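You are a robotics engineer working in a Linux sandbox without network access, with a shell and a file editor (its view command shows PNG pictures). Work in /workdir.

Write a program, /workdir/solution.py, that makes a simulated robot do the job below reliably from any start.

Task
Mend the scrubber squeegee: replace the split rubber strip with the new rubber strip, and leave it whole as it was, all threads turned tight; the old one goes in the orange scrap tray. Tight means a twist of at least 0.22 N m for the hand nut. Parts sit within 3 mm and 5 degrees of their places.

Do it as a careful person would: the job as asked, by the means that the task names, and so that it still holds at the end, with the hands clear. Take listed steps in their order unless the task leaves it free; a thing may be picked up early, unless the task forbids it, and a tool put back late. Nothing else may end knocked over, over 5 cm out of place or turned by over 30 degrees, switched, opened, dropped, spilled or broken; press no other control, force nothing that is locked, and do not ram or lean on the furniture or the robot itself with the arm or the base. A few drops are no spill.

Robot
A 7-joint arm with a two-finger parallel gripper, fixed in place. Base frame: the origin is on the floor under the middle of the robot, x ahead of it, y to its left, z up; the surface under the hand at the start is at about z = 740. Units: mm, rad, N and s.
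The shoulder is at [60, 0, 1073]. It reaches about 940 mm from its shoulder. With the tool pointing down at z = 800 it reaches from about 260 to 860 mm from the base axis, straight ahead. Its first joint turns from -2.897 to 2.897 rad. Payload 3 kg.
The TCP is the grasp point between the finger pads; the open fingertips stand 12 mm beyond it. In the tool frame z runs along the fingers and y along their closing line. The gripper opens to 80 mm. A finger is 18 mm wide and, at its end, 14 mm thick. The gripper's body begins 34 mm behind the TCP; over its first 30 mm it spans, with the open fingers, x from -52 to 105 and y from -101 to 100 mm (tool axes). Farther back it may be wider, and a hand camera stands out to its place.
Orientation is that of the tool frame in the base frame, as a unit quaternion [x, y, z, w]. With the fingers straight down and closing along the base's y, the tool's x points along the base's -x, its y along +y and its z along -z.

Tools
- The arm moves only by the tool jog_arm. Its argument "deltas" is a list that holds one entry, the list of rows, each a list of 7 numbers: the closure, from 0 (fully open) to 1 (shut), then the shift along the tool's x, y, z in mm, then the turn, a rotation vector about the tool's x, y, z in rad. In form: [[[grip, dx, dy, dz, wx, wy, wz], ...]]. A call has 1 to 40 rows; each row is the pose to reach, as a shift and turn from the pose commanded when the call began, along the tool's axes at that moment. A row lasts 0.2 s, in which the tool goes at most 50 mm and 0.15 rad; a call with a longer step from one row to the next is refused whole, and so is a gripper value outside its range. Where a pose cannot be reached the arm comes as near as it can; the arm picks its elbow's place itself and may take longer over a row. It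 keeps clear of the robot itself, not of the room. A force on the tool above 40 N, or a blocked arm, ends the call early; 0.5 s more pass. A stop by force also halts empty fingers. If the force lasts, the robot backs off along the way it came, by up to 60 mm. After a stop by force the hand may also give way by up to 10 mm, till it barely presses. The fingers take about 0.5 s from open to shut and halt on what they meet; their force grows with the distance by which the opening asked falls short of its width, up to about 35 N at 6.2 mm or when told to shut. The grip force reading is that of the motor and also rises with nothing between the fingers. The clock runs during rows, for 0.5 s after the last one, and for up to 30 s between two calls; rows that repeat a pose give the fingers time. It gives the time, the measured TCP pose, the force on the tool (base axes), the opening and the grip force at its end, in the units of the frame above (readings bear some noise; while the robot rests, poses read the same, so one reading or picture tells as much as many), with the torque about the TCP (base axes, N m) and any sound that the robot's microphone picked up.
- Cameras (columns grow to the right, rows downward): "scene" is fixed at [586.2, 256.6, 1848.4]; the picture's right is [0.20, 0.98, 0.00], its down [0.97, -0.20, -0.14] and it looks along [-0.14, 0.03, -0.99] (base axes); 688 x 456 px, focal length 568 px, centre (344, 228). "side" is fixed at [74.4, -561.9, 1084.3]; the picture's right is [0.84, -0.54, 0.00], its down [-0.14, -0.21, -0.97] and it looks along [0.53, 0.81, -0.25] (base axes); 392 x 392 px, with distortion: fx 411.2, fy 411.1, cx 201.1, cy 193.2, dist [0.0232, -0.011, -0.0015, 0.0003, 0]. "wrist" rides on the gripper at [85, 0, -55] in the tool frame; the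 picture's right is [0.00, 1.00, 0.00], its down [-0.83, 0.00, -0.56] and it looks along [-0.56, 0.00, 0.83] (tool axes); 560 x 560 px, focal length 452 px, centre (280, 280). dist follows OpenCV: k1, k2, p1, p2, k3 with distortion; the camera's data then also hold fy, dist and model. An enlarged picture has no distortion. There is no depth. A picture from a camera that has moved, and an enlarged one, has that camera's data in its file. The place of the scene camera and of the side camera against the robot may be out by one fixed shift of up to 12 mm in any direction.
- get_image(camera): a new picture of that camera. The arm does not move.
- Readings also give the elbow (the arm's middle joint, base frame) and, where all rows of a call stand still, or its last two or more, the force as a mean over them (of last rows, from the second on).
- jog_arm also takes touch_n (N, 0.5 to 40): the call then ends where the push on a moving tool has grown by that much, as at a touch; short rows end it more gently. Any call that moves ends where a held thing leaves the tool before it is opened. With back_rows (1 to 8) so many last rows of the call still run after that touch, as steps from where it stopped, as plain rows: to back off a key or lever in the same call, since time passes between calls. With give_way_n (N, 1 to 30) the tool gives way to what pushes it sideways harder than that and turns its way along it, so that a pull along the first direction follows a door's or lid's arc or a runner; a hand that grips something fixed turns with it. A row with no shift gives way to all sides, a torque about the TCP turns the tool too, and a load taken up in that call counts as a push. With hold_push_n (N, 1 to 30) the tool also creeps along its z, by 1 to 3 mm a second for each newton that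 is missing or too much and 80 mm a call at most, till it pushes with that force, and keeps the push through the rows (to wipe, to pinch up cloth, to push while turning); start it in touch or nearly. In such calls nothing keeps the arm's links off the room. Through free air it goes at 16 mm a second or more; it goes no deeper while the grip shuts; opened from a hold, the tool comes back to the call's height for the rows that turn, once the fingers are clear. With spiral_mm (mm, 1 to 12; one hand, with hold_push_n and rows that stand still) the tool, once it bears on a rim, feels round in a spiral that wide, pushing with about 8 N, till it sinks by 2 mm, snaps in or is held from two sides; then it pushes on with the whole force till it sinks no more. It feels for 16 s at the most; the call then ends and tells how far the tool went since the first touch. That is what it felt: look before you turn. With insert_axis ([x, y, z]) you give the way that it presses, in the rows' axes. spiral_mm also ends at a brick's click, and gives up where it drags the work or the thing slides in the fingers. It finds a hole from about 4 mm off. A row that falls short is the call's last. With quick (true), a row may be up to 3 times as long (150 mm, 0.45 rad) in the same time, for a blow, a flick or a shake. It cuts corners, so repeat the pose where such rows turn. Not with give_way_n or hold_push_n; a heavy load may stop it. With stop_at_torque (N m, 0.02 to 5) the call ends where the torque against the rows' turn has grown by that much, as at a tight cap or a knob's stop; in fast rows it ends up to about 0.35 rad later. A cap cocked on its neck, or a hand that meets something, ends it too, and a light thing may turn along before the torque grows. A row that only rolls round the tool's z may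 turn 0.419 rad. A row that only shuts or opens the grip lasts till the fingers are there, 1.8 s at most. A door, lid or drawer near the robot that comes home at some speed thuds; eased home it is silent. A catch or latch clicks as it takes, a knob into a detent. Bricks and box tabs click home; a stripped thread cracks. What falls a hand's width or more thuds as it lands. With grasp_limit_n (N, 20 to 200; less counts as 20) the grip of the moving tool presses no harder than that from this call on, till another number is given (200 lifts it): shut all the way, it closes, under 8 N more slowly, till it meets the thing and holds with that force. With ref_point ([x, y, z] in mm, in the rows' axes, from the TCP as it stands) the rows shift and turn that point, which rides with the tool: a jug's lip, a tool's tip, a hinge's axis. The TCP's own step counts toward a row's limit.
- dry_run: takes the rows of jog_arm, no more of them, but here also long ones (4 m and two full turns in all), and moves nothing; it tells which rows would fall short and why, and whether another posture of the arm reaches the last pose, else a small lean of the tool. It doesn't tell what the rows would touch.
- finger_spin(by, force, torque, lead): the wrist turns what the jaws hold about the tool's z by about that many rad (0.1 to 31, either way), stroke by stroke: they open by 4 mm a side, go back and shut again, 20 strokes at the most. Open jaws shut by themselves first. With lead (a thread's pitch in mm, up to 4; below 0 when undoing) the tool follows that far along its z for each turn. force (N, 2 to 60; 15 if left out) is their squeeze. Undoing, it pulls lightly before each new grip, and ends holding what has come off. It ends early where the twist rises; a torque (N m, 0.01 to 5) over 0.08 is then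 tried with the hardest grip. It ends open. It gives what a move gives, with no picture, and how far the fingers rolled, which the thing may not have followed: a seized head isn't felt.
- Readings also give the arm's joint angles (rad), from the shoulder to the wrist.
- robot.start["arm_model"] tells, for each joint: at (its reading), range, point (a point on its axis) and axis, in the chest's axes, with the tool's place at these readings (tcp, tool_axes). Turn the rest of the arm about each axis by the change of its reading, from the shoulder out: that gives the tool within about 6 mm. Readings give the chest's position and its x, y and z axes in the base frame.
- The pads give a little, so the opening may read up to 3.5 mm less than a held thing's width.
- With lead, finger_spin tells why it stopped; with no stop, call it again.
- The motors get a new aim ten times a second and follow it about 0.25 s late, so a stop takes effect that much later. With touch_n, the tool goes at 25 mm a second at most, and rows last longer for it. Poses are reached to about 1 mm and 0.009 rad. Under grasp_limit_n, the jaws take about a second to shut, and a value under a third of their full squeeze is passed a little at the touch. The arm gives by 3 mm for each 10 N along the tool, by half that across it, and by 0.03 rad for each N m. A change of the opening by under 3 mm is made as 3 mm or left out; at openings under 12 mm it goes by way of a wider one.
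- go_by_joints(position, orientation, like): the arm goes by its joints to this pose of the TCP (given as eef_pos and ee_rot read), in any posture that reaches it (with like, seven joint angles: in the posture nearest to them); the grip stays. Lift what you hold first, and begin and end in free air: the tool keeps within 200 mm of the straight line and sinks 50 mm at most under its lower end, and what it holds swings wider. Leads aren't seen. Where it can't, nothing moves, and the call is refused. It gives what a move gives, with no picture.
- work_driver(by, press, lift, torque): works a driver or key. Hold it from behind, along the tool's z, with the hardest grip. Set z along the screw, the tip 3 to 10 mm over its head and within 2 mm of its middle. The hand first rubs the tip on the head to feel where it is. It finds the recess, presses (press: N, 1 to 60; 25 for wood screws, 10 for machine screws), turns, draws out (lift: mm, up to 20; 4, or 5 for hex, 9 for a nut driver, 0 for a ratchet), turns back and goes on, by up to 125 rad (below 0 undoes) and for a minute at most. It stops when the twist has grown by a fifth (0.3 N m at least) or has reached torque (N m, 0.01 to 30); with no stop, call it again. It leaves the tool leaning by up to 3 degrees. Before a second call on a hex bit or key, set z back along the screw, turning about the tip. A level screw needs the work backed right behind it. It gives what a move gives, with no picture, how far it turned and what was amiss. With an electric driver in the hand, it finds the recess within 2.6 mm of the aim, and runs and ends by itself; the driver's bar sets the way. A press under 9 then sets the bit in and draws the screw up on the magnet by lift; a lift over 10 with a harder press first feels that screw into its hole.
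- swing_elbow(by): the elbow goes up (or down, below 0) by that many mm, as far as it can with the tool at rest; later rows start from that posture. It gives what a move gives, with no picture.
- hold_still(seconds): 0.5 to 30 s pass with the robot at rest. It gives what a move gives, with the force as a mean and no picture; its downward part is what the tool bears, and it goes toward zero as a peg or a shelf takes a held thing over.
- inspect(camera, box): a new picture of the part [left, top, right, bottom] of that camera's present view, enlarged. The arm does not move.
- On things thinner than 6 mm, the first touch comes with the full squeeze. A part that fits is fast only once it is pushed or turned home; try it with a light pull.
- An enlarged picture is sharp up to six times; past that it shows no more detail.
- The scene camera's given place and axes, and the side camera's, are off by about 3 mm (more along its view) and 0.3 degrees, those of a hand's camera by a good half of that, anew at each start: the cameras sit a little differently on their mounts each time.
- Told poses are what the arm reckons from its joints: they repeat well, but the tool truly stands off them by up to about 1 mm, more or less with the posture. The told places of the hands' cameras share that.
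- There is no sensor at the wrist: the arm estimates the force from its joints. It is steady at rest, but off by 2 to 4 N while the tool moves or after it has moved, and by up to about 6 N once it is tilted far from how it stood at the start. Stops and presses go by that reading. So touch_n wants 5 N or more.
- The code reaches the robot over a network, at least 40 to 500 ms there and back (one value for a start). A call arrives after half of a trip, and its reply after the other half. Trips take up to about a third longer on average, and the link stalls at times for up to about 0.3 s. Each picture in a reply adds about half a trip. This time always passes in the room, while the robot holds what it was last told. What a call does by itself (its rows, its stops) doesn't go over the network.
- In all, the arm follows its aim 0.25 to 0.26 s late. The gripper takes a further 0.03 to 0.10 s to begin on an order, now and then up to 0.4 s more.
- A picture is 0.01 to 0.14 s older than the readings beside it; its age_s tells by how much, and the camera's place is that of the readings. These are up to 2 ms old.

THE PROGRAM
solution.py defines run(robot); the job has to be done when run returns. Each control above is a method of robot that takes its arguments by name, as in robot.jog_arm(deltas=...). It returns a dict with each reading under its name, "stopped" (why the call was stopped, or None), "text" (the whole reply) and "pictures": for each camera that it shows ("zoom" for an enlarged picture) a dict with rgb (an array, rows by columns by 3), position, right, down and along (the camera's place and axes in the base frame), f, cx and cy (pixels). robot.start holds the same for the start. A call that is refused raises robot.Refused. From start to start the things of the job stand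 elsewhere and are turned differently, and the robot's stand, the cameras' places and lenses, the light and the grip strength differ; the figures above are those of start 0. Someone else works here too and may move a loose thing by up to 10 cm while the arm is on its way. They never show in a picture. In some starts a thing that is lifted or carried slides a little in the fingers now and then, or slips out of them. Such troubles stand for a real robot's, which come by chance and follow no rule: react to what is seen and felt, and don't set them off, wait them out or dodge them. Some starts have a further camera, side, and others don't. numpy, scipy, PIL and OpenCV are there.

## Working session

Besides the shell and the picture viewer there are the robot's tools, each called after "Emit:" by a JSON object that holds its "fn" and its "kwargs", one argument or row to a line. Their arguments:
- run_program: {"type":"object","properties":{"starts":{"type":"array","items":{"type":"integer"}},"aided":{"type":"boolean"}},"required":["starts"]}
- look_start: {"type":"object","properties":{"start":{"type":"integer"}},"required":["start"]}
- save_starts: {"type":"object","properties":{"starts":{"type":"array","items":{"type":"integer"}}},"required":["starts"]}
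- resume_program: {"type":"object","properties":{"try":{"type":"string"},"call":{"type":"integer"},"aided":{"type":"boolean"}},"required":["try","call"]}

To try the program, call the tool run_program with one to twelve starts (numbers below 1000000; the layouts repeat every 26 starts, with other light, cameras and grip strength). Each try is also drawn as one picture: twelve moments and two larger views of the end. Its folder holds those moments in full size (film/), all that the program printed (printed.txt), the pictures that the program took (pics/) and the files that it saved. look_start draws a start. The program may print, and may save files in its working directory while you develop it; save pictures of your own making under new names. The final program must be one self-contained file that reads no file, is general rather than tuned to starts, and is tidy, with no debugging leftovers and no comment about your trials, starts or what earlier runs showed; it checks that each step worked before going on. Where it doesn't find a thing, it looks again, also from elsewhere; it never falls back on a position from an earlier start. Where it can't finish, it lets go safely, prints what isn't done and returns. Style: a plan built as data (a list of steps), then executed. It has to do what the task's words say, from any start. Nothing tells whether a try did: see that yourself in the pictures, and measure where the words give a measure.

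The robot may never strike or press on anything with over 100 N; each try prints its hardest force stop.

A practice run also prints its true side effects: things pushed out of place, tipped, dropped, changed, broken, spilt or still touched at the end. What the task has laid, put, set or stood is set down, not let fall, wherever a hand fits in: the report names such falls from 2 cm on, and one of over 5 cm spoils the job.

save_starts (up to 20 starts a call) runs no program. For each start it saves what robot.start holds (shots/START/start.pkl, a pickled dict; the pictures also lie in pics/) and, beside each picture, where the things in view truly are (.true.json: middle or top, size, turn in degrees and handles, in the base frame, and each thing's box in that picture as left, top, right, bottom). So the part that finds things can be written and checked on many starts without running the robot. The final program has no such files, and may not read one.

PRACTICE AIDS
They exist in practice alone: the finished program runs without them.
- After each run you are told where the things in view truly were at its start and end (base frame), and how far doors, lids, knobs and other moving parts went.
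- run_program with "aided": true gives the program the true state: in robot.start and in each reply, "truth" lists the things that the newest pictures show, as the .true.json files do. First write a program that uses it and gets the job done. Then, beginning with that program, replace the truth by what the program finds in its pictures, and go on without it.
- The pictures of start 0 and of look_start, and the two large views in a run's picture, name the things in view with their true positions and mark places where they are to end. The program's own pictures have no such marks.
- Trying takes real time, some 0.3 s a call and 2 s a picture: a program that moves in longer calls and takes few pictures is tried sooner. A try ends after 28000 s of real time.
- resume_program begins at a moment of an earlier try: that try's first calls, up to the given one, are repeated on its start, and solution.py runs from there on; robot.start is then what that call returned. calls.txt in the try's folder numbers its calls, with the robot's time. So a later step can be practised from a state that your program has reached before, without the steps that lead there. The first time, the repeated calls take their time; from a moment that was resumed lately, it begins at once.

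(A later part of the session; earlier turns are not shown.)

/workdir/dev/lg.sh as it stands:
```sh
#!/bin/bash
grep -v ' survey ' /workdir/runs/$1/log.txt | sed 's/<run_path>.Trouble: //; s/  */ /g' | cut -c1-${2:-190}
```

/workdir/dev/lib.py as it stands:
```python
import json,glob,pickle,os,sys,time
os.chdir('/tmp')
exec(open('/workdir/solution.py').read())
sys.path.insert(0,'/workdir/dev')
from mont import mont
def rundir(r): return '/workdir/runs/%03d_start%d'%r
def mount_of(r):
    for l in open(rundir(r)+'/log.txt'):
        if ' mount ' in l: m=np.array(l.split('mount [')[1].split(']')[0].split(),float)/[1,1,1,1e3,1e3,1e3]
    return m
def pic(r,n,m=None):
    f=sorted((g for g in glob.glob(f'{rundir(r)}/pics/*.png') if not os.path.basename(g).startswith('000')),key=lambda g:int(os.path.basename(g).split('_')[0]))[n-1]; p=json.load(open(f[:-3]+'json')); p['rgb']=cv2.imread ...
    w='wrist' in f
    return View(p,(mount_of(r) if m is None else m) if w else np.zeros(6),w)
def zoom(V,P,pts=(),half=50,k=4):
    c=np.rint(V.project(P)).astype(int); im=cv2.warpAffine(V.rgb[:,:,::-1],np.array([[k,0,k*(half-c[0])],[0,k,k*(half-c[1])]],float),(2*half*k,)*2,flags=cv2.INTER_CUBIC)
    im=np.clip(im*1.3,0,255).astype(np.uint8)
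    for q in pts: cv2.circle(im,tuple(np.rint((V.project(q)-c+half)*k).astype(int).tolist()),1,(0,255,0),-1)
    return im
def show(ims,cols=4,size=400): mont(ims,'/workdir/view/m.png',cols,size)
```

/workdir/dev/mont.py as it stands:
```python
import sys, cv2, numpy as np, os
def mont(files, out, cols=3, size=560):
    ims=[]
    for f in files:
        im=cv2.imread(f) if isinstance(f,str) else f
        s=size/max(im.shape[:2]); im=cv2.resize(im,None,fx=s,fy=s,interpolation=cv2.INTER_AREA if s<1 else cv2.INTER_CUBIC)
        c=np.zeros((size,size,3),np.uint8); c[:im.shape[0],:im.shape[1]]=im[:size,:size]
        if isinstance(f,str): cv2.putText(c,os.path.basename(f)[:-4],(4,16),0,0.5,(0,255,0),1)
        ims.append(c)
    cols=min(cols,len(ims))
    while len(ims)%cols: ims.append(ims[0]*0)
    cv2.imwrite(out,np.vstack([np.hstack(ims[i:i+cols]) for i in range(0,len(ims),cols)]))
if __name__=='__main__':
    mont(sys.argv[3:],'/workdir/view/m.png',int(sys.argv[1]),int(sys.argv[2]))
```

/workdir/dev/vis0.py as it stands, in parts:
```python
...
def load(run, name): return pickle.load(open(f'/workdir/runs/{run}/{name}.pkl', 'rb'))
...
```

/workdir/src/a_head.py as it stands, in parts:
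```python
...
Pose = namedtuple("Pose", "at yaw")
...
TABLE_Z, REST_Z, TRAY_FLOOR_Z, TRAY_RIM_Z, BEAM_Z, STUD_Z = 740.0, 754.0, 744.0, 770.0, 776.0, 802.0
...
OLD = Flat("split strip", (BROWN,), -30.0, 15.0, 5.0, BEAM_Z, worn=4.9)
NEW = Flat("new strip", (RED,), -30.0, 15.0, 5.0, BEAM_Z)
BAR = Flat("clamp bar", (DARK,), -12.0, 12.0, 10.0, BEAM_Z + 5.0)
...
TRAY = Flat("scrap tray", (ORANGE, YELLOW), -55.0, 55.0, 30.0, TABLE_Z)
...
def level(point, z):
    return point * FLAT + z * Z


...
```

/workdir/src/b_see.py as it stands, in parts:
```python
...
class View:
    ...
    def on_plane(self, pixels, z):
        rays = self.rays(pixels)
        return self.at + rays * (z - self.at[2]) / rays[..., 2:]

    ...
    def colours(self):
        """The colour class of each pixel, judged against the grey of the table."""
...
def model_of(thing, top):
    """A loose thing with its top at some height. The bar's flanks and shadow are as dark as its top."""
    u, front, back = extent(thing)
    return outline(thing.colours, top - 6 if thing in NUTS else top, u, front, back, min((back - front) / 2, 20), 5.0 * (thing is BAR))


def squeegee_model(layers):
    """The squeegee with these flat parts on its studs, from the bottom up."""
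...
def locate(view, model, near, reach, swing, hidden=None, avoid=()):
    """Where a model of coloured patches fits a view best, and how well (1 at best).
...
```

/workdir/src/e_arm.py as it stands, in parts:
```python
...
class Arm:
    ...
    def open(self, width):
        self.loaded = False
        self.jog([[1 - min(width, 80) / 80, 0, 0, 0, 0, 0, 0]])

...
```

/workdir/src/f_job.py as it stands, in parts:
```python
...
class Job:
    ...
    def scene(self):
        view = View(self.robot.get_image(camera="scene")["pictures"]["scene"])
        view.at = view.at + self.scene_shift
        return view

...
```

Emit:
{"fn": "run_program", "kwargs": {
  "starts": [26,27,28,29,30,31,32,33,34,35,36,37]
}}

```text
start 26: the program ran to its end; ended at 534 s after 278 calls; force stops 0; side effects: none; picture: runs/027_start26/film.png
truly, at the start (base frame, mm): scrubber squeegee middle [533.0, 233.0, 771.0], turned -86.0 degrees; new rubber strip middle [486.0, 626.0, 756.0], turned -177.0 degrees; clamp bar middle [519.0, 232.0, 786.0], turned -86.0 degrees; hand nut middle [512.0, 332.0, 799.0], turned -86.0 degrees; hand nut middle [526.0, 133.0, 799.0], turned -86.0 degrees; split rubber strip middle [511.0, 232.0, 778.0], turned -86.0 degrees; orange scrap tray top [524.0, -58.0, 744.0], turned -96.0 degrees; strip rest middle [486.0, 626.0, 747.0], turned -177.0 degrees
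truly, at the end (base frame, mm): scrubber squeegee middle [533.0, 234.0, 771.0], turned -85.0 degrees; new rubber strip middle [486.0, 626.0, 756.0], turned -177.0 degrees; clamp bar middle [519.0, 232.0, 786.0], turned -85.0 degrees; hand nut middle [421.0, 416.0, 748.0], turned -45.0 degrees; hand nut middle [361.0, 112.0, 748.0], turned 163.0 degrees; split rubber strip middle [512.0, 232.0, 778.0], turned -86.0 degrees; orange scrap tray top [524.0, -58.0, 744.0], turned -96.0 degrees; scrap tray middle [524.0, -58.0, 755.0], turned -96.0 degrees; squeegee leaflet middle [763.0, 353.0, 873.0], turned -94.0 degrees
take off the clamp bar: the part slipped out of the fingers
take off the clamp bar: the edges of the clamp bar are not where they should be
take off the clamp bar: the edges of the clamp bar are not where they should be
take off the clamp bar: the edges of the clamp bar are not where they should be
take off the clamp bar: the edges of the clamp bar are not where they should be
take off the clamp bar: the edges of the clamp bar are not where they should be
take off the clamp bar: the clamp bar is out of sight
take off the clamp bar: the clamp bar is out of sight
take off the clamp bar: the edges of the clamp bar are not where they should be
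take off the clamp bar: the edges of the clamp bar are not where they should be
Not done: take off the clamp bar; put the split strip in the scrap tray; lay the new strip on the studs; lay the clamp bar on the studs; screw the first hand nut on tight; screw the second hand nut on tight; stand clear

start 27: the program ran to its end; ended at 235 s after 80 calls; force stops 0; side effects: none; picture: runs/027_start27/film.png
truly, at the start (base frame, mm): scrubber squeegee middle [461.0, -295.0, 771.0], turned -132.0 degrees; new rubber strip middle [658.0, -55.0, 756.0], turned 138.0 degrees; clamp bar middle [451.0, -286.0, 786.0], turned -132.0 degrees; hand nut middle [518.0, -211.0, 799.0], turned -132.0 degrees; hand nut middle [384.0, -360.0, 799.0], turned -132.0 degrees; split rubber strip middle [445.0, -281.0, 778.0], turned -132.0 degrees; orange scrap tray top [237.0, -491.0, 744.0], turned -136.0 degrees; squeegee leaflet middle [711.0, -432.0, 873.0], turned -126.0 degrees; scrap tray middle [237.0, -491.0, 755.0], turned -136.0 degrees; strip rest middle [658.0, -55.0, 747.0], turned 138.0 degrees
truly, at the end (base frame, mm): scrubber squeegee middle [461.0, -295.0, 771.0], turned -132.0 degrees; new rubber strip middle [658.0, -55.0, 756.0], turned 138.0 degrees; clamp bar middle [451.0, -286.0, 786.0], turned -132.0 degrees; hand nut middle [518.0, -211.0, 799.0], turned -132.0 degrees; hand nut middle [384.0, -360.0, 799.0], turned -132.0 degrees; split rubber strip middle [445.0, -281.0, 778.0], turned -132.0 degrees; orange scrap tray top [237.0, -491.0, 744.0], turned -136.0 degrees; strip rest middle [658.0, -55.0, 747.0], turned 138.0 degrees
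gauge the cameras: the squeegee, the new strip and the tray are not all to be seen
gauge the cameras: the squeegee, the new strip and the tray are not all to be seen
gauge the cameras: the squeegee, the new strip and the tray are not all to be seen
gauge the cameras: the squeegee, the new strip and the tray are not all to be seen
gauge the cameras: the squeegee, the new strip and the tray are not all to be seen
gauge the cameras: the squeegee, the new strip and the tray are not all to be seen
gauge the cameras: the squeegee, the new strip and the tray are not all to be seen
gauge the cameras: the squeegee, the new strip and the tray are not all to be seen
gauge the cameras: the squeegee, the new strip and the tray are not all to be seen
gauge the cameras: the squeegee, the new strip and the tray are not all to be seen
Not done: gauge the cameras; take off the first hand nut; take off the second hand nut; take off the clamp bar; put the split strip in the scrap tray; lay the new strip on the studs; lay the clamp bar on the studs; screw the first hand nut on tight; screw the second hand nut on tight; stand clear

start 28: the program ran to its end; ended at 881 s after 570 calls; force stops 1, the hardest at 40 N; side effects: none; picture: runs/027_start28/film.png
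truly, at the start (base frame, mm): scrubber squeegee middle [568.0, 281.0, 771.0], turned -105.0 degrees; new rubber strip middle [588.0, 509.0, 756.0], turned 164.0 degrees; clamp bar middle [555.0, 285.0, 786.0], turned -105.0 degrees; hand nut middle [580.0, 381.0, 799.0], turned -105.0 degrees; hand nut middle [529.0, 188.0, 799.0], turned -105.0 degrees; split rubber strip middle [547.0, 286.0, 778.0], turned -105.0 degrees; orange scrap tray top [470.0, -54.0, 744.0], turned -106.0 degrees; scrap tray middle [470.0, -54.0, 755.0], turned -106.0 degrees
truly, at the end (base frame, mm): scrubber squeegee middle [567.0, 285.0, 771.0], turned -106.0 degrees; new rubber strip middle [547.0, 291.0, 778.0], turned -105.0 degrees; clamp bar middle [554.0, 290.0, 786.0], turned -105.0 degrees; hand nut middle [580.0, 385.0, 799.0], turned -109.0 degrees; hand nut middle [527.0, 192.0, 799.0], turned -119.0 degrees; split rubber strip middle [472.0, -54.0, 746.0], turned 164.0 degrees; orange scrap tray top [470.0, -54.0, 744.0], turned -106.0 degrees; scrap tray middle [470.0, -54.0, 755.0], turned -106.0 degrees
take off the first hand nut: stopped in row 1: the force on the tool passed its limit at 40 N (the readings are from after the stop); the commanded pose is now the measured one
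take off the first hand nut: the part slipped out of the fingers
The squeegee is mended.

start 29: the program ran to its end; ended at 767 s after 499 calls; force stops 0; side effects: none; picture: runs/027_start29/film.png
truly, at the start (base frame, mm): scrubber squeegee middle [219.0, 702.0, 771.0], turned -34.0 degrees; new rubber strip middle [3.0, 806.0, 756.0], turned -123.0 degrees; clamp bar middle [212.0, 690.0, 786.0], turned -34.0 degrees; hand nut middle [128.0, 746.0, 799.0], turned -34.0 degrees; hand nut middle [295.0, 635.0, 799.0], turned -34.0 degrees; split rubber strip middle [207.0, 684.0, 778.0], turned -34.0 degrees; orange scrap tray top [456.0, 509.0, 744.0], turned -38.0 degrees; scrap tray middle [456.0, 509.0, 755.0], turned -38.0 degrees
truly, at the end (base frame, mm): scrubber squeegee middle [218.0, 706.0, 771.0], turned -34.0 degrees; new rubber strip middle [206.0, 688.0, 778.0], turned -34.0 degrees; clamp bar middle [210.0, 695.0, 786.0], turned -34.0 degrees; hand nut middle [127.0, 751.0, 799.0], turned -64.0 degrees; hand nut middle [293.0, 639.0, 799.0], turned -69.0 degrees; split rubber strip middle [456.0, 511.0, 746.0], turned -129.0 degrees; orange scrap tray top [456.0, 509.0, 744.0], turned -38.0 degrees
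lay the new strip on the studs: the part slipped out of the fingers
The squeegee is mended.

start 30: the program ran to its end; ended at 1039 s after 583 calls; force stops 0; side effects: none; picture: runs/027_start30/film.png
truly, at the start (base frame, mm): scrubber squeegee middle [465.0, 328.0, 771.0], turned -106.0 degrees; new rubber strip middle [462.0, 553.0, 756.0], turned 162.0 degrees; clamp bar middle [452.0, 332.0, 786.0], turned -106.0 degrees; hand nut middle [479.0, 428.0, 799.0], turned -106.0 degrees; hand nut middle [425.0, 236.0, 799.0], turned -106.0 degrees; split rubber strip middle [445.0, 334.0, 778.0], turned -106.0 degrees; orange scrap tray top [556.0, -94.0, 744.0], turned -75.0 degrees; strip rest middle [462.0, 553.0, 747.0], turned 162.0 degrees
truly, at the end (base frame, mm): scrubber squeegee middle [466.0, 333.0, 771.0], turned -106.0 degrees; new rubber strip middle [446.0, 339.0, 778.0], turned -106.0 degrees; clamp bar middle [453.0, 336.0, 786.0], turned -106.0 degrees; hand nut middle [481.0, 432.0, 799.0], turned 35.0 degrees; hand nut middle [425.0, 241.0, 799.0], turned 67.0 degrees; split rubber strip middle [557.0, -94.0, 746.0], turned -166.0 degrees; orange scrap tray top [556.0, -94.0, 744.0], turned -75.0 degrees; scrap tray middle [556.0, -94.0, 755.0], turned -75.0 degrees
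lay the clamp bar on the studs: the part slipped out of the fingers
lay the clamp bar on the studs: the part slipped out of the fingers
The squeegee is mended.

start 31: the program ran to its end; ended at 626 s after 383 calls; force stops 1, the hardest at 40 N; side effects: scrap tray is still touched; picture: runs/027_start31/film.png
truly, at the start (base frame, mm): scrubber squeegee middle [163.0, 515.0, 771.0], turned -58.0 degrees; new rubber strip middle [-11.0, 771.0, 756.0], turned -148.0 degrees; clamp bar middle [151.0, 507.0, 786.0], turned -58.0 degrees; hand nut middle [99.0, 593.0, 799.0], turned -58.0 degrees; hand nut middle [204.0, 422.0, 799.0], turned -58.0 degrees; split rubber strip middle [145.0, 504.0, 778.0], turned -58.0 degrees; orange scrap tray top [425.0, 305.0, 744.0], turned -46.0 degrees; scrap tray middle [425.0, 305.0, 755.0], turned -46.0 degrees; squeegee leaflet middle [352.0, 670.0, 873.0], turned -48.0 degrees
truly, at the end (base frame, mm): scrubber squeegee middle [162.0, 517.0, 771.0], turned -58.0 degrees; new rubber strip middle [-11.0, 771.0, 756.0], turned -148.0 degrees; clamp bar middle [34.0, 514.0, 745.0], turned -58.0 degrees; hand nut middle [-105.0, 609.0, 748.0], turned -17.0 degrees; hand nut middle [337.0, 411.0, 748.0], turned 175.0 degrees; split rubber strip middle [410.0, 329.0, 764.0], turned -124.0 degrees; orange scrap tray top [423.0, 309.0, 744.0], turned -47.0 degrees; scrap tray middle [423.0, 309.0, 755.0], turned -47.0 degrees; squeegee leaflet middle [352.0, 670.0, 873.0], turned -48.0 degrees
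put the split strip in the scrap tray: the scrap tray is not where it was
put the split strip in the scrap tray: the fingers came down on something
put the split strip in the scrap tray: the fingers came down on something
put the split strip in the scrap tray: the fingers came down on something
put the split strip in the scrap tray: the fingers came down on something
put the split strip in the scrap tray: the split strip did not come to rest where it should
put the split strip in the scrap tray: the split strip did not come to rest where it should
put the split strip in the scrap tray: the fingers came down on something
put the split strip in the scrap tray: the fingers came down on something
put the split strip in the scrap tray: stopped in row 2: the force on the tool passed its limit at 40 N (the readings are from after the stop); the commanded pose is now the measured one
Not done: put the split strip in the scrap tray; lay the new strip on the studs; lay the clamp bar on the studs; screw the first hand nut on tight; screw the second hand nut on tight; stand clear

start 32: the program ran to its end; ended at 852 s after 538 calls; force stops 0; side effects: none; picture: runs/027_start32/film.png
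truly, at the start (base frame, mm): scrubber squeegee middle [246.0, 571.0, 771.0], turned -50.0 degrees; new rubber strip middle [35.0, 799.0, 756.0], turned -140.0 degrees; clamp bar middle [235.0, 562.0, 786.0], turned -50.0 degrees; hand nut middle [171.0, 638.0, 799.0], turned -50.0 degrees; hand nut middle [300.0, 485.0, 799.0], turned -50.0 degrees; split rubber strip middle [230.0, 557.0, 778.0], turned -50.0 degrees; orange scrap tray top [561.0, 382.0, 744.0], turned -45.0 degrees; scrap tray middle [561.0, 382.0, 755.0], turned -45.0 degrees
truly, at the end (base frame, mm): scrubber squeegee middle [242.0, 566.0, 771.0], turned -51.0 degrees; new rubber strip middle [225.0, 553.0, 778.0], turned -52.0 degrees; clamp bar middle [231.0, 558.0, 786.0], turned -51.0 degrees; hand nut middle [169.0, 636.0, 799.0], turned -66.0 degrees; hand nut middle [293.0, 479.0, 799.0], turned -82.0 degrees; split rubber strip middle [560.0, 383.0, 746.0], turned -134.0 degrees; orange scrap tray top [561.0, 382.0, 744.0], turned -45.0 degrees
The squeegee is mended.

start 33: the program ran to its end; ended at 1038 s after 547 calls; force stops 0; side effects: none; picture: runs/027_start33/film.png
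truly, at the start (base frame, mm): scrubber squeegee middle [277.0, 671.0, 771.0], turned -33.0 degrees; new rubber strip middle [9.0, 828.0, 756.0], turned -123.0 degrees; clamp bar middle [269.0, 659.0, 786.0], turned -33.0 degrees; hand nut middle [186.0, 714.0, 799.0], turned -33.0 degrees; hand nut middle [353.0, 605.0, 799.0], turned -33.0 degrees; split rubber strip middle [265.0, 653.0, 778.0], turned -33.0 degrees; orange scrap tray top [519.0, 409.0, 744.0], turned -47.0 degrees; scrap tray middle [519.0, 409.0, 755.0], turned -47.0 degrees
truly, at the end (base frame, mm): scrubber squeegee middle [273.0, 672.0, 771.0], turned -34.0 degrees; new rubber strip middle [261.0, 654.0, 778.0], turned -34.0 degrees; clamp bar middle [266.0, 660.0, 786.0], turned -34.0 degrees; hand nut middle [182.0, 717.0, 799.0], turned 158.0 degrees; hand nut middle [348.0, 604.0, 799.0], turned 142.0 degrees; split rubber strip middle [520.0, 410.0, 746.0], turned -138.0 degrees; orange scrap tray top [519.0, 409.0, 744.0], turned -47.0 degrees; scrap tray middle [519.0, 409.0, 755.0], turned -47.0 degrees
The squeegee is mended.

start 34: the program ran to its end; ended at 1022 s after 578 calls; force stops 3, the hardest at 40 N; side effects: none; picture: runs/027_start34/film.png
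truly, at the start (base frame, mm): scrubber squeegee middle [366.0, -167.0, 771.0], turned -138.0 degrees; new rubber strip middle [685.0, 70.0, 756.0], turned 136.0 degrees; clamp bar middle [356.0, -157.0, 786.0], turned -138.0 degrees; hand nut middle [430.0, -90.0, 799.0], turned -138.0 degrees; hand nut middle [282.0, -225.0, 799.0], turned -138.0 degrees; split rubber strip middle [351.0, -152.0, 778.0], turned -138.0 degrees; orange scrap tray top [234.0, -413.0, 744.0], turned -128.0 degrees
truly, at the end (base frame, mm): scrubber squeegee middle [372.0, -163.0, 771.0], turned -138.0 degrees; new rubber strip middle [358.0, -147.0, 778.0], turned -139.0 degrees; clamp bar middle [363.0, -153.0, 786.0], turned -138.0 degrees; hand nut middle [437.0, -86.0, 799.0], turned -161.0 degrees; hand nut middle [288.0, -220.0, 799.0], turned 40.0 degrees; split rubber strip middle [235.0, -413.0, 746.0], turned 142.0 degrees; orange scrap tray top [234.0, -413.0, 744.0], turned -128.0 degrees; scrap tray middle [234.0, -413.0, 755.0], turned -128.0 degrees
lay the new strip on the studs: stopped in row 1: the force on the tool passed its limit at 40 N (the readings are from after the stop); the commanded pose is now the measured one
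lay the new strip on the studs: there is no free spot on the table
screw the first hand nut on tight: stopped in row 1: the force on the tool passed its limit at 40 N (the readings are from after the stop); the commanded pose is now the measured one
screw the first hand nut on tight: stopped in row 2: the force on the tool passed its limit at 40 N (the readings are from after the stop); the commanded pose is now the measured one
The squeegee is mended.

start 35: the program ran to its end; ended at 764 s after 481 calls; force stops 0; side effects: none; picture: runs/027_start35/film.png
truly, at the start (base frame, mm): scrubber squeegee middle [500.0, 264.0, 771.0], turned -96.0 degrees; new rubber strip middle [520.0, 574.0, 756.0], turned 174.0 degrees; clamp bar middle [486.0, 266.0, 786.0], turned -96.0 degrees; hand nut middle [497.0, 365.0, 799.0], turned -96.0 degrees; hand nut middle [476.0, 166.0, 799.0], turned -96.0 degrees; split rubber strip middle [479.0, 267.0, 778.0], turned -96.0 degrees; orange scrap tray top [511.0, -114.0, 744.0], turned -92.0 degrees; scrap tray middle [511.0, -114.0, 755.0], turned -92.0 degrees
truly, at the end (base frame, mm): scrubber squeegee middle [502.0, 268.0, 771.0], turned -97.0 degrees; new rubber strip middle [481.0, 271.0, 778.0], turned -97.0 degrees; clamp bar middle [488.0, 271.0, 786.0], turned -97.0 degrees; hand nut middle [500.0, 369.0, 799.0], turned -103.0 degrees; hand nut middle [476.0, 171.0, 799.0], turned -121.0 degrees; split rubber strip middle [513.0, -112.0, 746.0], turned 178.0 degrees; orange scrap tray top [511.0, -114.0, 744.0], turned -92.0 degrees; scrap tray middle [511.0, -114.0, 755.0], turned -92.0 degrees
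The squeegee is mended.

start 36: the program ran to its end; ended at 913 s after 573 calls; force stops 0; side effects: none; picture: runs/027_start36/film.png
truly, at the start (base frame, mm): scrubber squeegee middle [213.0, 650.0, 771.0], turned -52.0 degrees; new rubber strip middle [20.0, 781.0, 756.0], turned -147.0 degrees; clamp bar middle [202.0, 641.0, 786.0], turned -52.0 degrees; hand nut middle [141.0, 720.0, 799.0], turned -52.0 degrees; hand nut middle [264.0, 563.0, 799.0], turned -52.0 degrees; split rubber strip middle [196.0, 637.0, 778.0], turned -52.0 degrees; orange scrap tray top [507.0, 291.0, 744.0], turned -37.0 degrees; squeegee leaflet middle [458.0, 707.0, 873.0], turned -37.0 degrees; scrap tray middle [507.0, 291.0, 755.0], turned -37.0 degrees
truly, at the end (base frame, mm): scrubber squeegee middle [213.0, 642.0, 771.0], turned -53.0 degrees; new rubber strip middle [196.0, 628.0, 778.0], turned -54.0 degrees; clamp bar middle [202.0, 633.0, 786.0], turned -53.0 degrees; hand nut middle [142.0, 714.0, 799.0], turned -51.0 degrees; hand nut middle [262.0, 553.0, 799.0], turned -66.0 degrees; split rubber strip middle [506.0, 293.0, 746.0], turned -127.0 degrees; orange scrap tray top [507.0, 291.0, 744.0], turned -37.0 degrees
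put the split strip in the scrap tray: the part slipped out of the fingers
screw the second hand nut on tight: the part slipped out of the fingers
The squeegee is mended.

start 37: the program ran to its end; ended at 965 s after 591 calls; force stops 0; side effects: none; picture: runs/027_start37/film.png
truly, at the start (base frame, mm): scrubber squeegee middle [461.0, 211.0, 771.0], turned -107.0 degrees; new rubber strip middle [537.0, 512.0, 756.0], turned 163.0 degrees; clamp bar middle [448.0, 215.0, 786.0], turned -107.0 degrees; hand nut middle [477.0, 311.0, 799.0], turned -107.0 degrees; hand nut middle [419.0, 120.0, 799.0], turned -107.0 degrees; split rubber strip middle [441.0, 217.0, 778.0], turned -107.0 degrees; orange scrap tray top [487.0, -124.0, 744.0], turned -79.0 degrees; scrap tray middle [487.0, -124.0, 755.0], turned -79.0 degrees; squeegee leaflet middle [723.0, 201.0, 873.0], turned -94.0 degrees
truly, at the end (base frame, mm): scrubber squeegee middle [454.0, 203.0, 771.0], turned -108.0 degrees; new rubber strip middle [434.0, 209.0, 778.0], turned -108.0 degrees; clamp bar middle [440.0, 207.0, 786.0], turned -108.0 degrees; hand nut middle [471.0, 302.0, 799.0], turned 70.0 degrees; hand nut middle [409.0, 112.0, 799.0], turned 108.0 degrees; split rubber strip middle [485.0, -121.0, 746.0], turned -168.0 degrees; orange scrap tray top [487.0, -124.0, 744.0], turned -79.0 degrees; scrap tray middle [487.0, -124.0, 755.0], turned -79.0 degrees
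screw the first hand nut on tight: the part slipped out of the fingers
screw the first hand nut on tight: the first hand nut does not come free
The squeegee is mended.
```

```bash
cd /workdir; dev/lg.sh 027_start26 170 | sed -n '/take off the clamp bar/,$p' | head -22; grep 'survey clamp' runs/027_start26/log.txt | head -3; dev/lg.sh 027_start31 170 | sed -n '/scrap tray$/,$p' | head -40 | cut -c1-130; cat > /tmp/a.py <<'E'
exec(open('/workdir/dev/lib.py').read())
def raw(r,n): return pic(r,n,np.zeros(6)).rgb[:,:,::-1].astype(np.uint8)
def cls(r,n):
    V=pic(r,n,np.zeros(6)); return np.array([[128,128,128],[255,0,0],[255,255,0],[255,128,0],[120,60,20],[0,0,0]],np.uint8)[V.colours()][:,:,::-1].copy()
V=pic((27,27),1); sq,s=locate(V, squeegee_model([OLD,BAR]), Pose(V.on_plane(V.centre, TABLE_Z), 0.0), 400, np.pi); print(sq,s)
for thing, top in ((NEW, REST_Z + NEW.thick), (TRAY, TRAY_RIM_Z)): print(locate(V, model_of(thing, top), Pose(level(sq.at, top), sq.yaw - np.pi / 2), 650, np.pi / 2))
show([raw((27,27),1),cls((27,27),1)],2,688)
E
python /tmp/a.py
```

```text
[144 p27] STEP take off the clamp bar
[148 p28] unseen first hand nut [365.28 110.72 757. ] -175.60 0.71
[148 p28] unseen second hand nut [421.42 418.44 757. ] -175.26 0.75
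[154 p30] studs [[511.53 332.86 802. ] [527.67 132.99 802. ]] 200.53
[154 p30] grip cost 0.00
[159 p30] STOP stopped in row 16: the held thing left the tool; the commanded pose is now the measured one [523. 192.8 823.7] [-0.7 -0.3 -1.5]
[159 p30] TROUBLE the part slipped out of the fingers < carry_out take_off_bar pick_flat take feel go jog match [1.27 9.84]
[165 p31] unseen first hand nut [362.29 110.49 757. ] -175.60 0.72
[165 p31] unseen second hand nut [421.42 418.44 757. ] -175.26 0.76
[165 p31] unseen clamp bar [528.76 221.38 750. ] -87.22 0.37
[165 p31] unseen clamp bar [528.76 221.38 750. ] -87.22 0.37
[165 p31] unseen clamp bar [533.72 2.99 750. ] -5.17 0.65
[167 p32] unseen clamp bar [531.76 221.48 750. ] -88.59 0.37
[167 p32] unseen clamp bar [531.76 221.48 750. ] -88.59 0.37
[167 p32] unseen clamp bar [542.61 1.17 750. ] -5.51 0.64
[169 p33] unseen clamp bar [526.41 245.65 750. ] -85.38 0.35
[169 p33] unseen clamp bar [526.41 245.65 750. ] -85.38 0.35
[169 p33] unseen clamp bar [536.71 2.72 750. ] -5.17 0.66
[171 p34] unseen clamp bar [525.91 239.58 750. ] -85.04 0.36
[171 p34] unseen clamp bar [525.91 239.58 750. ] -85.04 0.36
[171 p34] unseen clamp bar [534.72 2.9 750. ] -5.17 0.64
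[174 p35] near clamp bar [558.86 230.39 750. ] -99.59 0.43
[162 p33] STEP put the split strip in the scrap tray
[166 p34] unseen scrap tray [441.76 287.31 770. ] -136.64 0.58
[166 p34] unseen first hand nut [339.64 408. 757. ] -118.79 0.78
[172 p36] studs [[ 96.93 595.13 802. ] [202.7 425.11 802. ]] 200.23
[172 p36] grip cost 0.00
[178 p37] held split strip [-39.76 -8.3 -2.11] [-0.08 -0.09 0.13]
[183 p38] near scrap tray [410.17 336.59 770. ] -119.56 0.54
[183 p38] TROUBLE <run_path>.Unseen: the scrap tray is not where it was < carry_out scrap_old_strip find_near match [ 0.59 10.1 ]
[192 p39] unseen scrap tray [429.66 300.69 770. ] -142.25 0.22
[192 p39] unseen scrap tray [423.21 306.95 770. ] -136.98 0.28
[192 p39] unseen scrap tray [423.21 306.95 770. ] -136.98 0.28
[192 p39] unseen first hand nut [339.64 408. 757. ] -118.79 0.79
[192 p39] unseen split strip [393.69 213.84 745. ] -132.37 0.74
[194 p40] unseen scrap tray [426.86 303.71 770. ] -139.05 0.33
[194 p40] unseen scrap tray [423.92 307.65 770. ] -137.33 0.39
[194 p40] unseen scrap tray [423.92 307.65 770. ] -137.33 0.39
[196 p41] unseen scrap tray [429.66 300.69 770. ] -142.25 0.22
[196 p41] unseen scrap tray [423.21 306.95 770. ] -136.98 0.28
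[196 p41] unseen scrap tray [423.21 306.95 770. ] -136.98 0.28
[198 p42] unseen scrap tray [429.66 300.69 770. ] -142.25 0.23
[198 p42] unseen scrap tray [423.18 306.97 770. ] -137.33 0.28
[198 p42] unseen scrap tray [423.18 306.97 770. ] -137.33 0.28
[201 p43] near split strip [360.09 206.23 745. ] -137.99 0.62
[201 p43] rough [361.64 204.51 767.98] [-136.96 5.52] [72 85 73 86]
[201 p43] grip cost 0.00
[203 p44] flat [361.92 204.21 768.44] [-136.96 5.08] [60 63 63 63]
[203 p44] grip cost 239.24
[206 p44] TROUBLE the fingers came down on something < carry_out scrap_old_strip pick_flat lower_onto match [0.24 3.19]
[210 p45] unseen scrap tray [429.66 300.69 770. ] -142.25 0.21
[210 p45] unseen scrap tray [423.21 306.95 770. ] -136.98 0.27
[210 p45] unseen scrap tray [423.21 306.95 770. ] -136.98 0.27
[210 p45] unseen first hand nut [339.64 408. 757. ] -118.79 0.79
[210 p45] unseen split strip [380.82 216.53 768.44] -134.09 0.70
[212 p46] unseen scrap tray [427.4 304.18 770. ] -135.15 0.33
[212 p46] unseen scrap tray [423.18 306.97 770. ] -137.33 0.40
[212 p46] unseen scrap tray [423.18 306.97 770. ] -137.33 0.40
[214 p47] unseen scrap tray [429.66 300.69 770. ] -142.25 0.23
[214 p47] unseen scrap tray [423.18 306.97 770. ] -137.33 0.28
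[214 p47] unseen scrap tray [423.18 306.97 770. ] -137.33 0.28
[216 p48] unseen scrap tray [429.66 300.69 770. ] -142.25 0.24
Pose(at=array([ 463.13, -281.33,  740.  ]), yaw=np.float64(-2.3000000000000003)) 0.7134998801225674
(Pose(at=array([663.68, -56.87, 759.  ]), yaw=np.float64(-3.870796326794897)), np.float64(0.9444378915262904))
(Pose(at=array([ 254.39, -484.14,  770.  ]), yaw=np.float64(-3.9327963267948967)), np.float64(0.4834119663117038))
```

View /workdir/view/m.png

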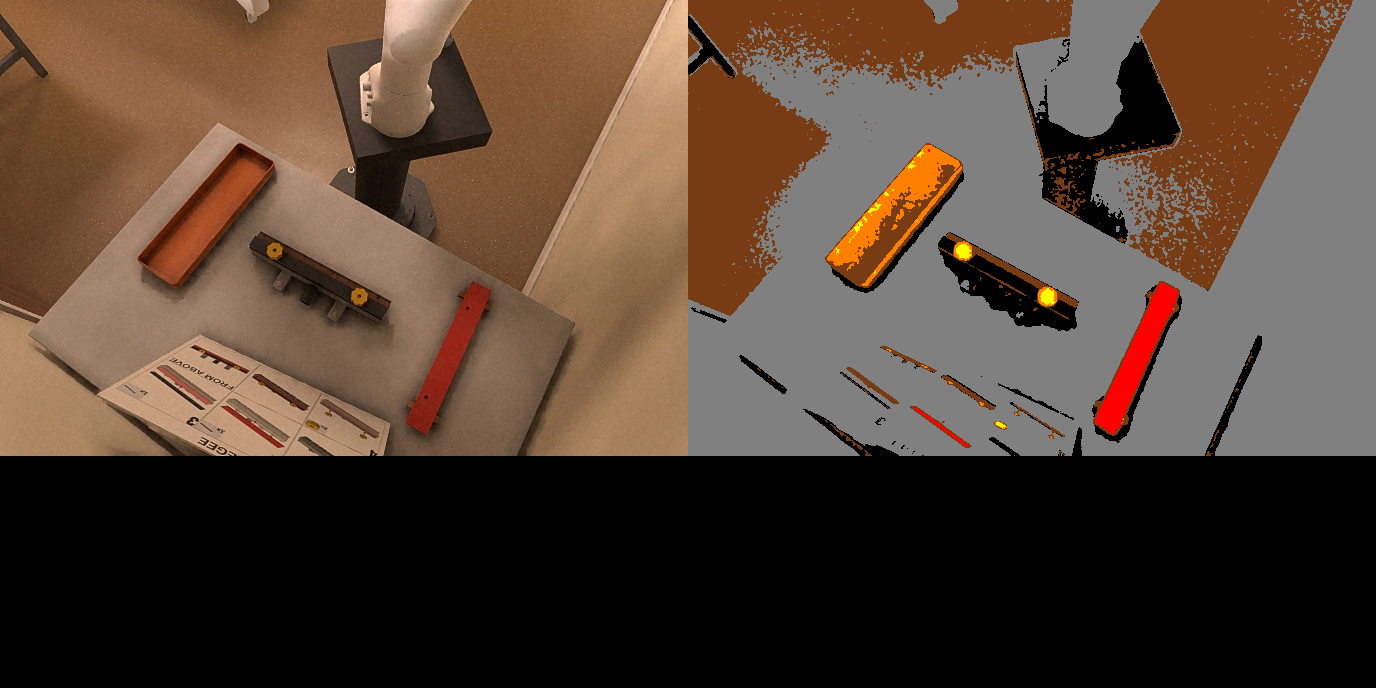

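```bash
cd /workdir; ls shots | tr '\n' ' '; ls shots/3 shots/3/pics; ls dev; python -c "
import json,glob
print(json.load(open(glob.glob('shots/3/pics/*scene.true.json')[0])))" | cut -c1-1500
```

```text
0 1 10 11 12 13 14 15 16 17 18 19 2 20 21 22 23 24 25 3 4 5 6 7 8 9 shots/3:
pics
start.pkl

shots/3/pics:
000_scene.json
000_scene.png
000_scene.true.json
000_side.json
000_side.png
000_side.true.json
000_wrist.json
000_wrist.png
000_wrist.true.json
base0.py
base1.py
ed.py
exp1.py
exp10.py
exp11.py
exp2.py
exp3.py
exp4.py
exp5.py
exp6.py
exp7.py
exp7lib.py
exp8.py
exp9.py
lg.sh
lib.py
log.txt
mont.py
sm.sh
studs.pkl
t1.py
t10.py
t11.py
t12.py
t13.py
t14.py
t15.py
t16.py
t17.py
t18.py
t2.py
t20.py
t21.py
t22.py
t23.py
t24.py
t3.py
t4.py
t5.py
t6.py
t7.py
t8.py
t9.py
tail.py
v.py
vis0.py
{'time_s': 0.0, 'things': [{'name': 'scrubber squeegee', 'centre': [219.0, 702.0, 771.0], 'size': [320.0, 88.0, 62.0], 'yaw': -34.0, 'tilt': 0, 'foot_top_z': [740.0, 802.0], 'box': [269, 177, 362, 286]}, {'name': 'new rubber strip', 'centre': [3.0, 806.0, 756.0], 'size': [320.0, 45.0, 5.0], 'yaw': -123.0, 'tilt': 0, 'foot_top_z': [754.0, 759.0], 'box': [197, 265, 328, 362]}, {'name': 'clamp bar', 'centre': [212.0, 690.0, 786.0], 'size': [320.0, 24.0, 10.0], 'yaw': -34.0, 'tilt': 0, 'foot_top_z': [781.0, 791.0], 'box': [268, 161, 356, 278]}, {'name': 'hand nut', 'centre': [128.0, 746.0, 799.0], 'size': [34.0, 34.0, 17.0], 'yaw': -34.0, 'tilt': 0, 'foot_top_z': [791.0, 808.0], 'box': [280, 243, 296, 259]}, {'name': 'hand nut', 'centre': [295.0, 635.0, 799.0], 'size': [34.0, 34.0, 17.0], 'yaw': -34.0, 'tilt': 0, 'foot_top_z': [791.0, 808.0], 'box': [331, 173, 345, 189]}, {'name': 'split rubber strip', 'centre': [207.0, 684.0, 778.0], 'size': [320.0, 45.0, 5.0], 'yaw': -34.0, 'tilt': 0, 'foot_top_z':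 [776.0, 781.0], 'box': [268, 167, 362, 283]}, {'name': 'orange scrap tray', 'top': [456.0, 509.0, 744.0], 'size': [102.0, 352.0], 'yaw': -38.0}, {'name': 'scrap tray', 'centre': [456.0, 509.0, 755.0], 'size': [110.0, 360.0, 30.0], 'yaw': -38.0, 'tilt': 0, 'foot_top_z': [740.0, 770.0], 'box': [321, 75, 460, 185]}]}
```

Emit:
{"fn": "save_starts", "kwargs": {
  "starts": [100,101,102,103,104,105,106,107,108,109,110,111,112,113,114,115,116,117,118,119]
}}

```text
shots/100: start.pkl, pics/000_scene.true.json, pics/000_wrist.true.json, pics/000_side.true.json
shots/101: start.pkl, pics/000_scene.true.json, pics/000_wrist.true.json, pics/000_side.true.json
shots/102: start.pkl, pics/000_scene.true.json, pics/000_wrist.true.json, pics/000_side.true.json
shots/103: start.pkl, pics/000_scene.true.json, pics/000_wrist.true.json, pics/000_side.true.json
shots/104: start.pkl, pics/000_scene.true.json, pics/000_wrist.true.json, pics/000_side.true.json
shots/105: start.pkl, pics/000_scene.true.json, pics/000_wrist.true.json, pics/000_side.true.json
shots/106: start.pkl, pics/000_scene.true.json, pics/000_wrist.true.json, pics/000_side.true.json
shots/107: start.pkl, pics/000_scene.true.json, pics/000_wrist.true.json, pics/000_side.true.json
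shots/108: start.pkl, pics/000_scene.true.json, pics/000_wrist.true.json, pics/000_side.true.json
shots/109: start.pkl, pics/000_scene.true.json, pics/000_wrist.true.json, pics/000_side.true.json
shots/110: start.pkl, pics/000_scene.true.json, pics/000_wrist.true.json, pics/000_side.true.json
shots/111: start.pkl, pics/000_scene.true.json, pics/000_wrist.true.json, pics/000_side.true.json
shots/112: start.pkl, pics/000_scene.true.json, pics/000_wrist.true.json, pics/000_side.true.json
shots/113: start.pkl, pics/000_scene.true.json, pics/000_wrist.true.json, pics/000_side.true.json
shots/114: start.pkl, pics/000_scene.true.json, pics/000_wrist.true.json, pics/000_side.true.json
shots/115: start.pkl, pics/000_scene.true.json, pics/000_wrist.true.json, pics/000_side.true.json
shots/116: start.pkl, pics/000_scene.true.json, pics/000_wrist.true.json, pics/000_side.true.json
shots/117: start.pkl, pics/000_scene.true.json, pics/000_wrist.true.json, pics/000_side.true.json
shots/118: start.pkl, pics/000_scene.true.json, pics/000_wrist.true.json, pics/000_side.true.json
shots/119: start.pkl, pics/000_scene.true.json, pics/000_wrist.true.json, pics/000_side.true.json
```

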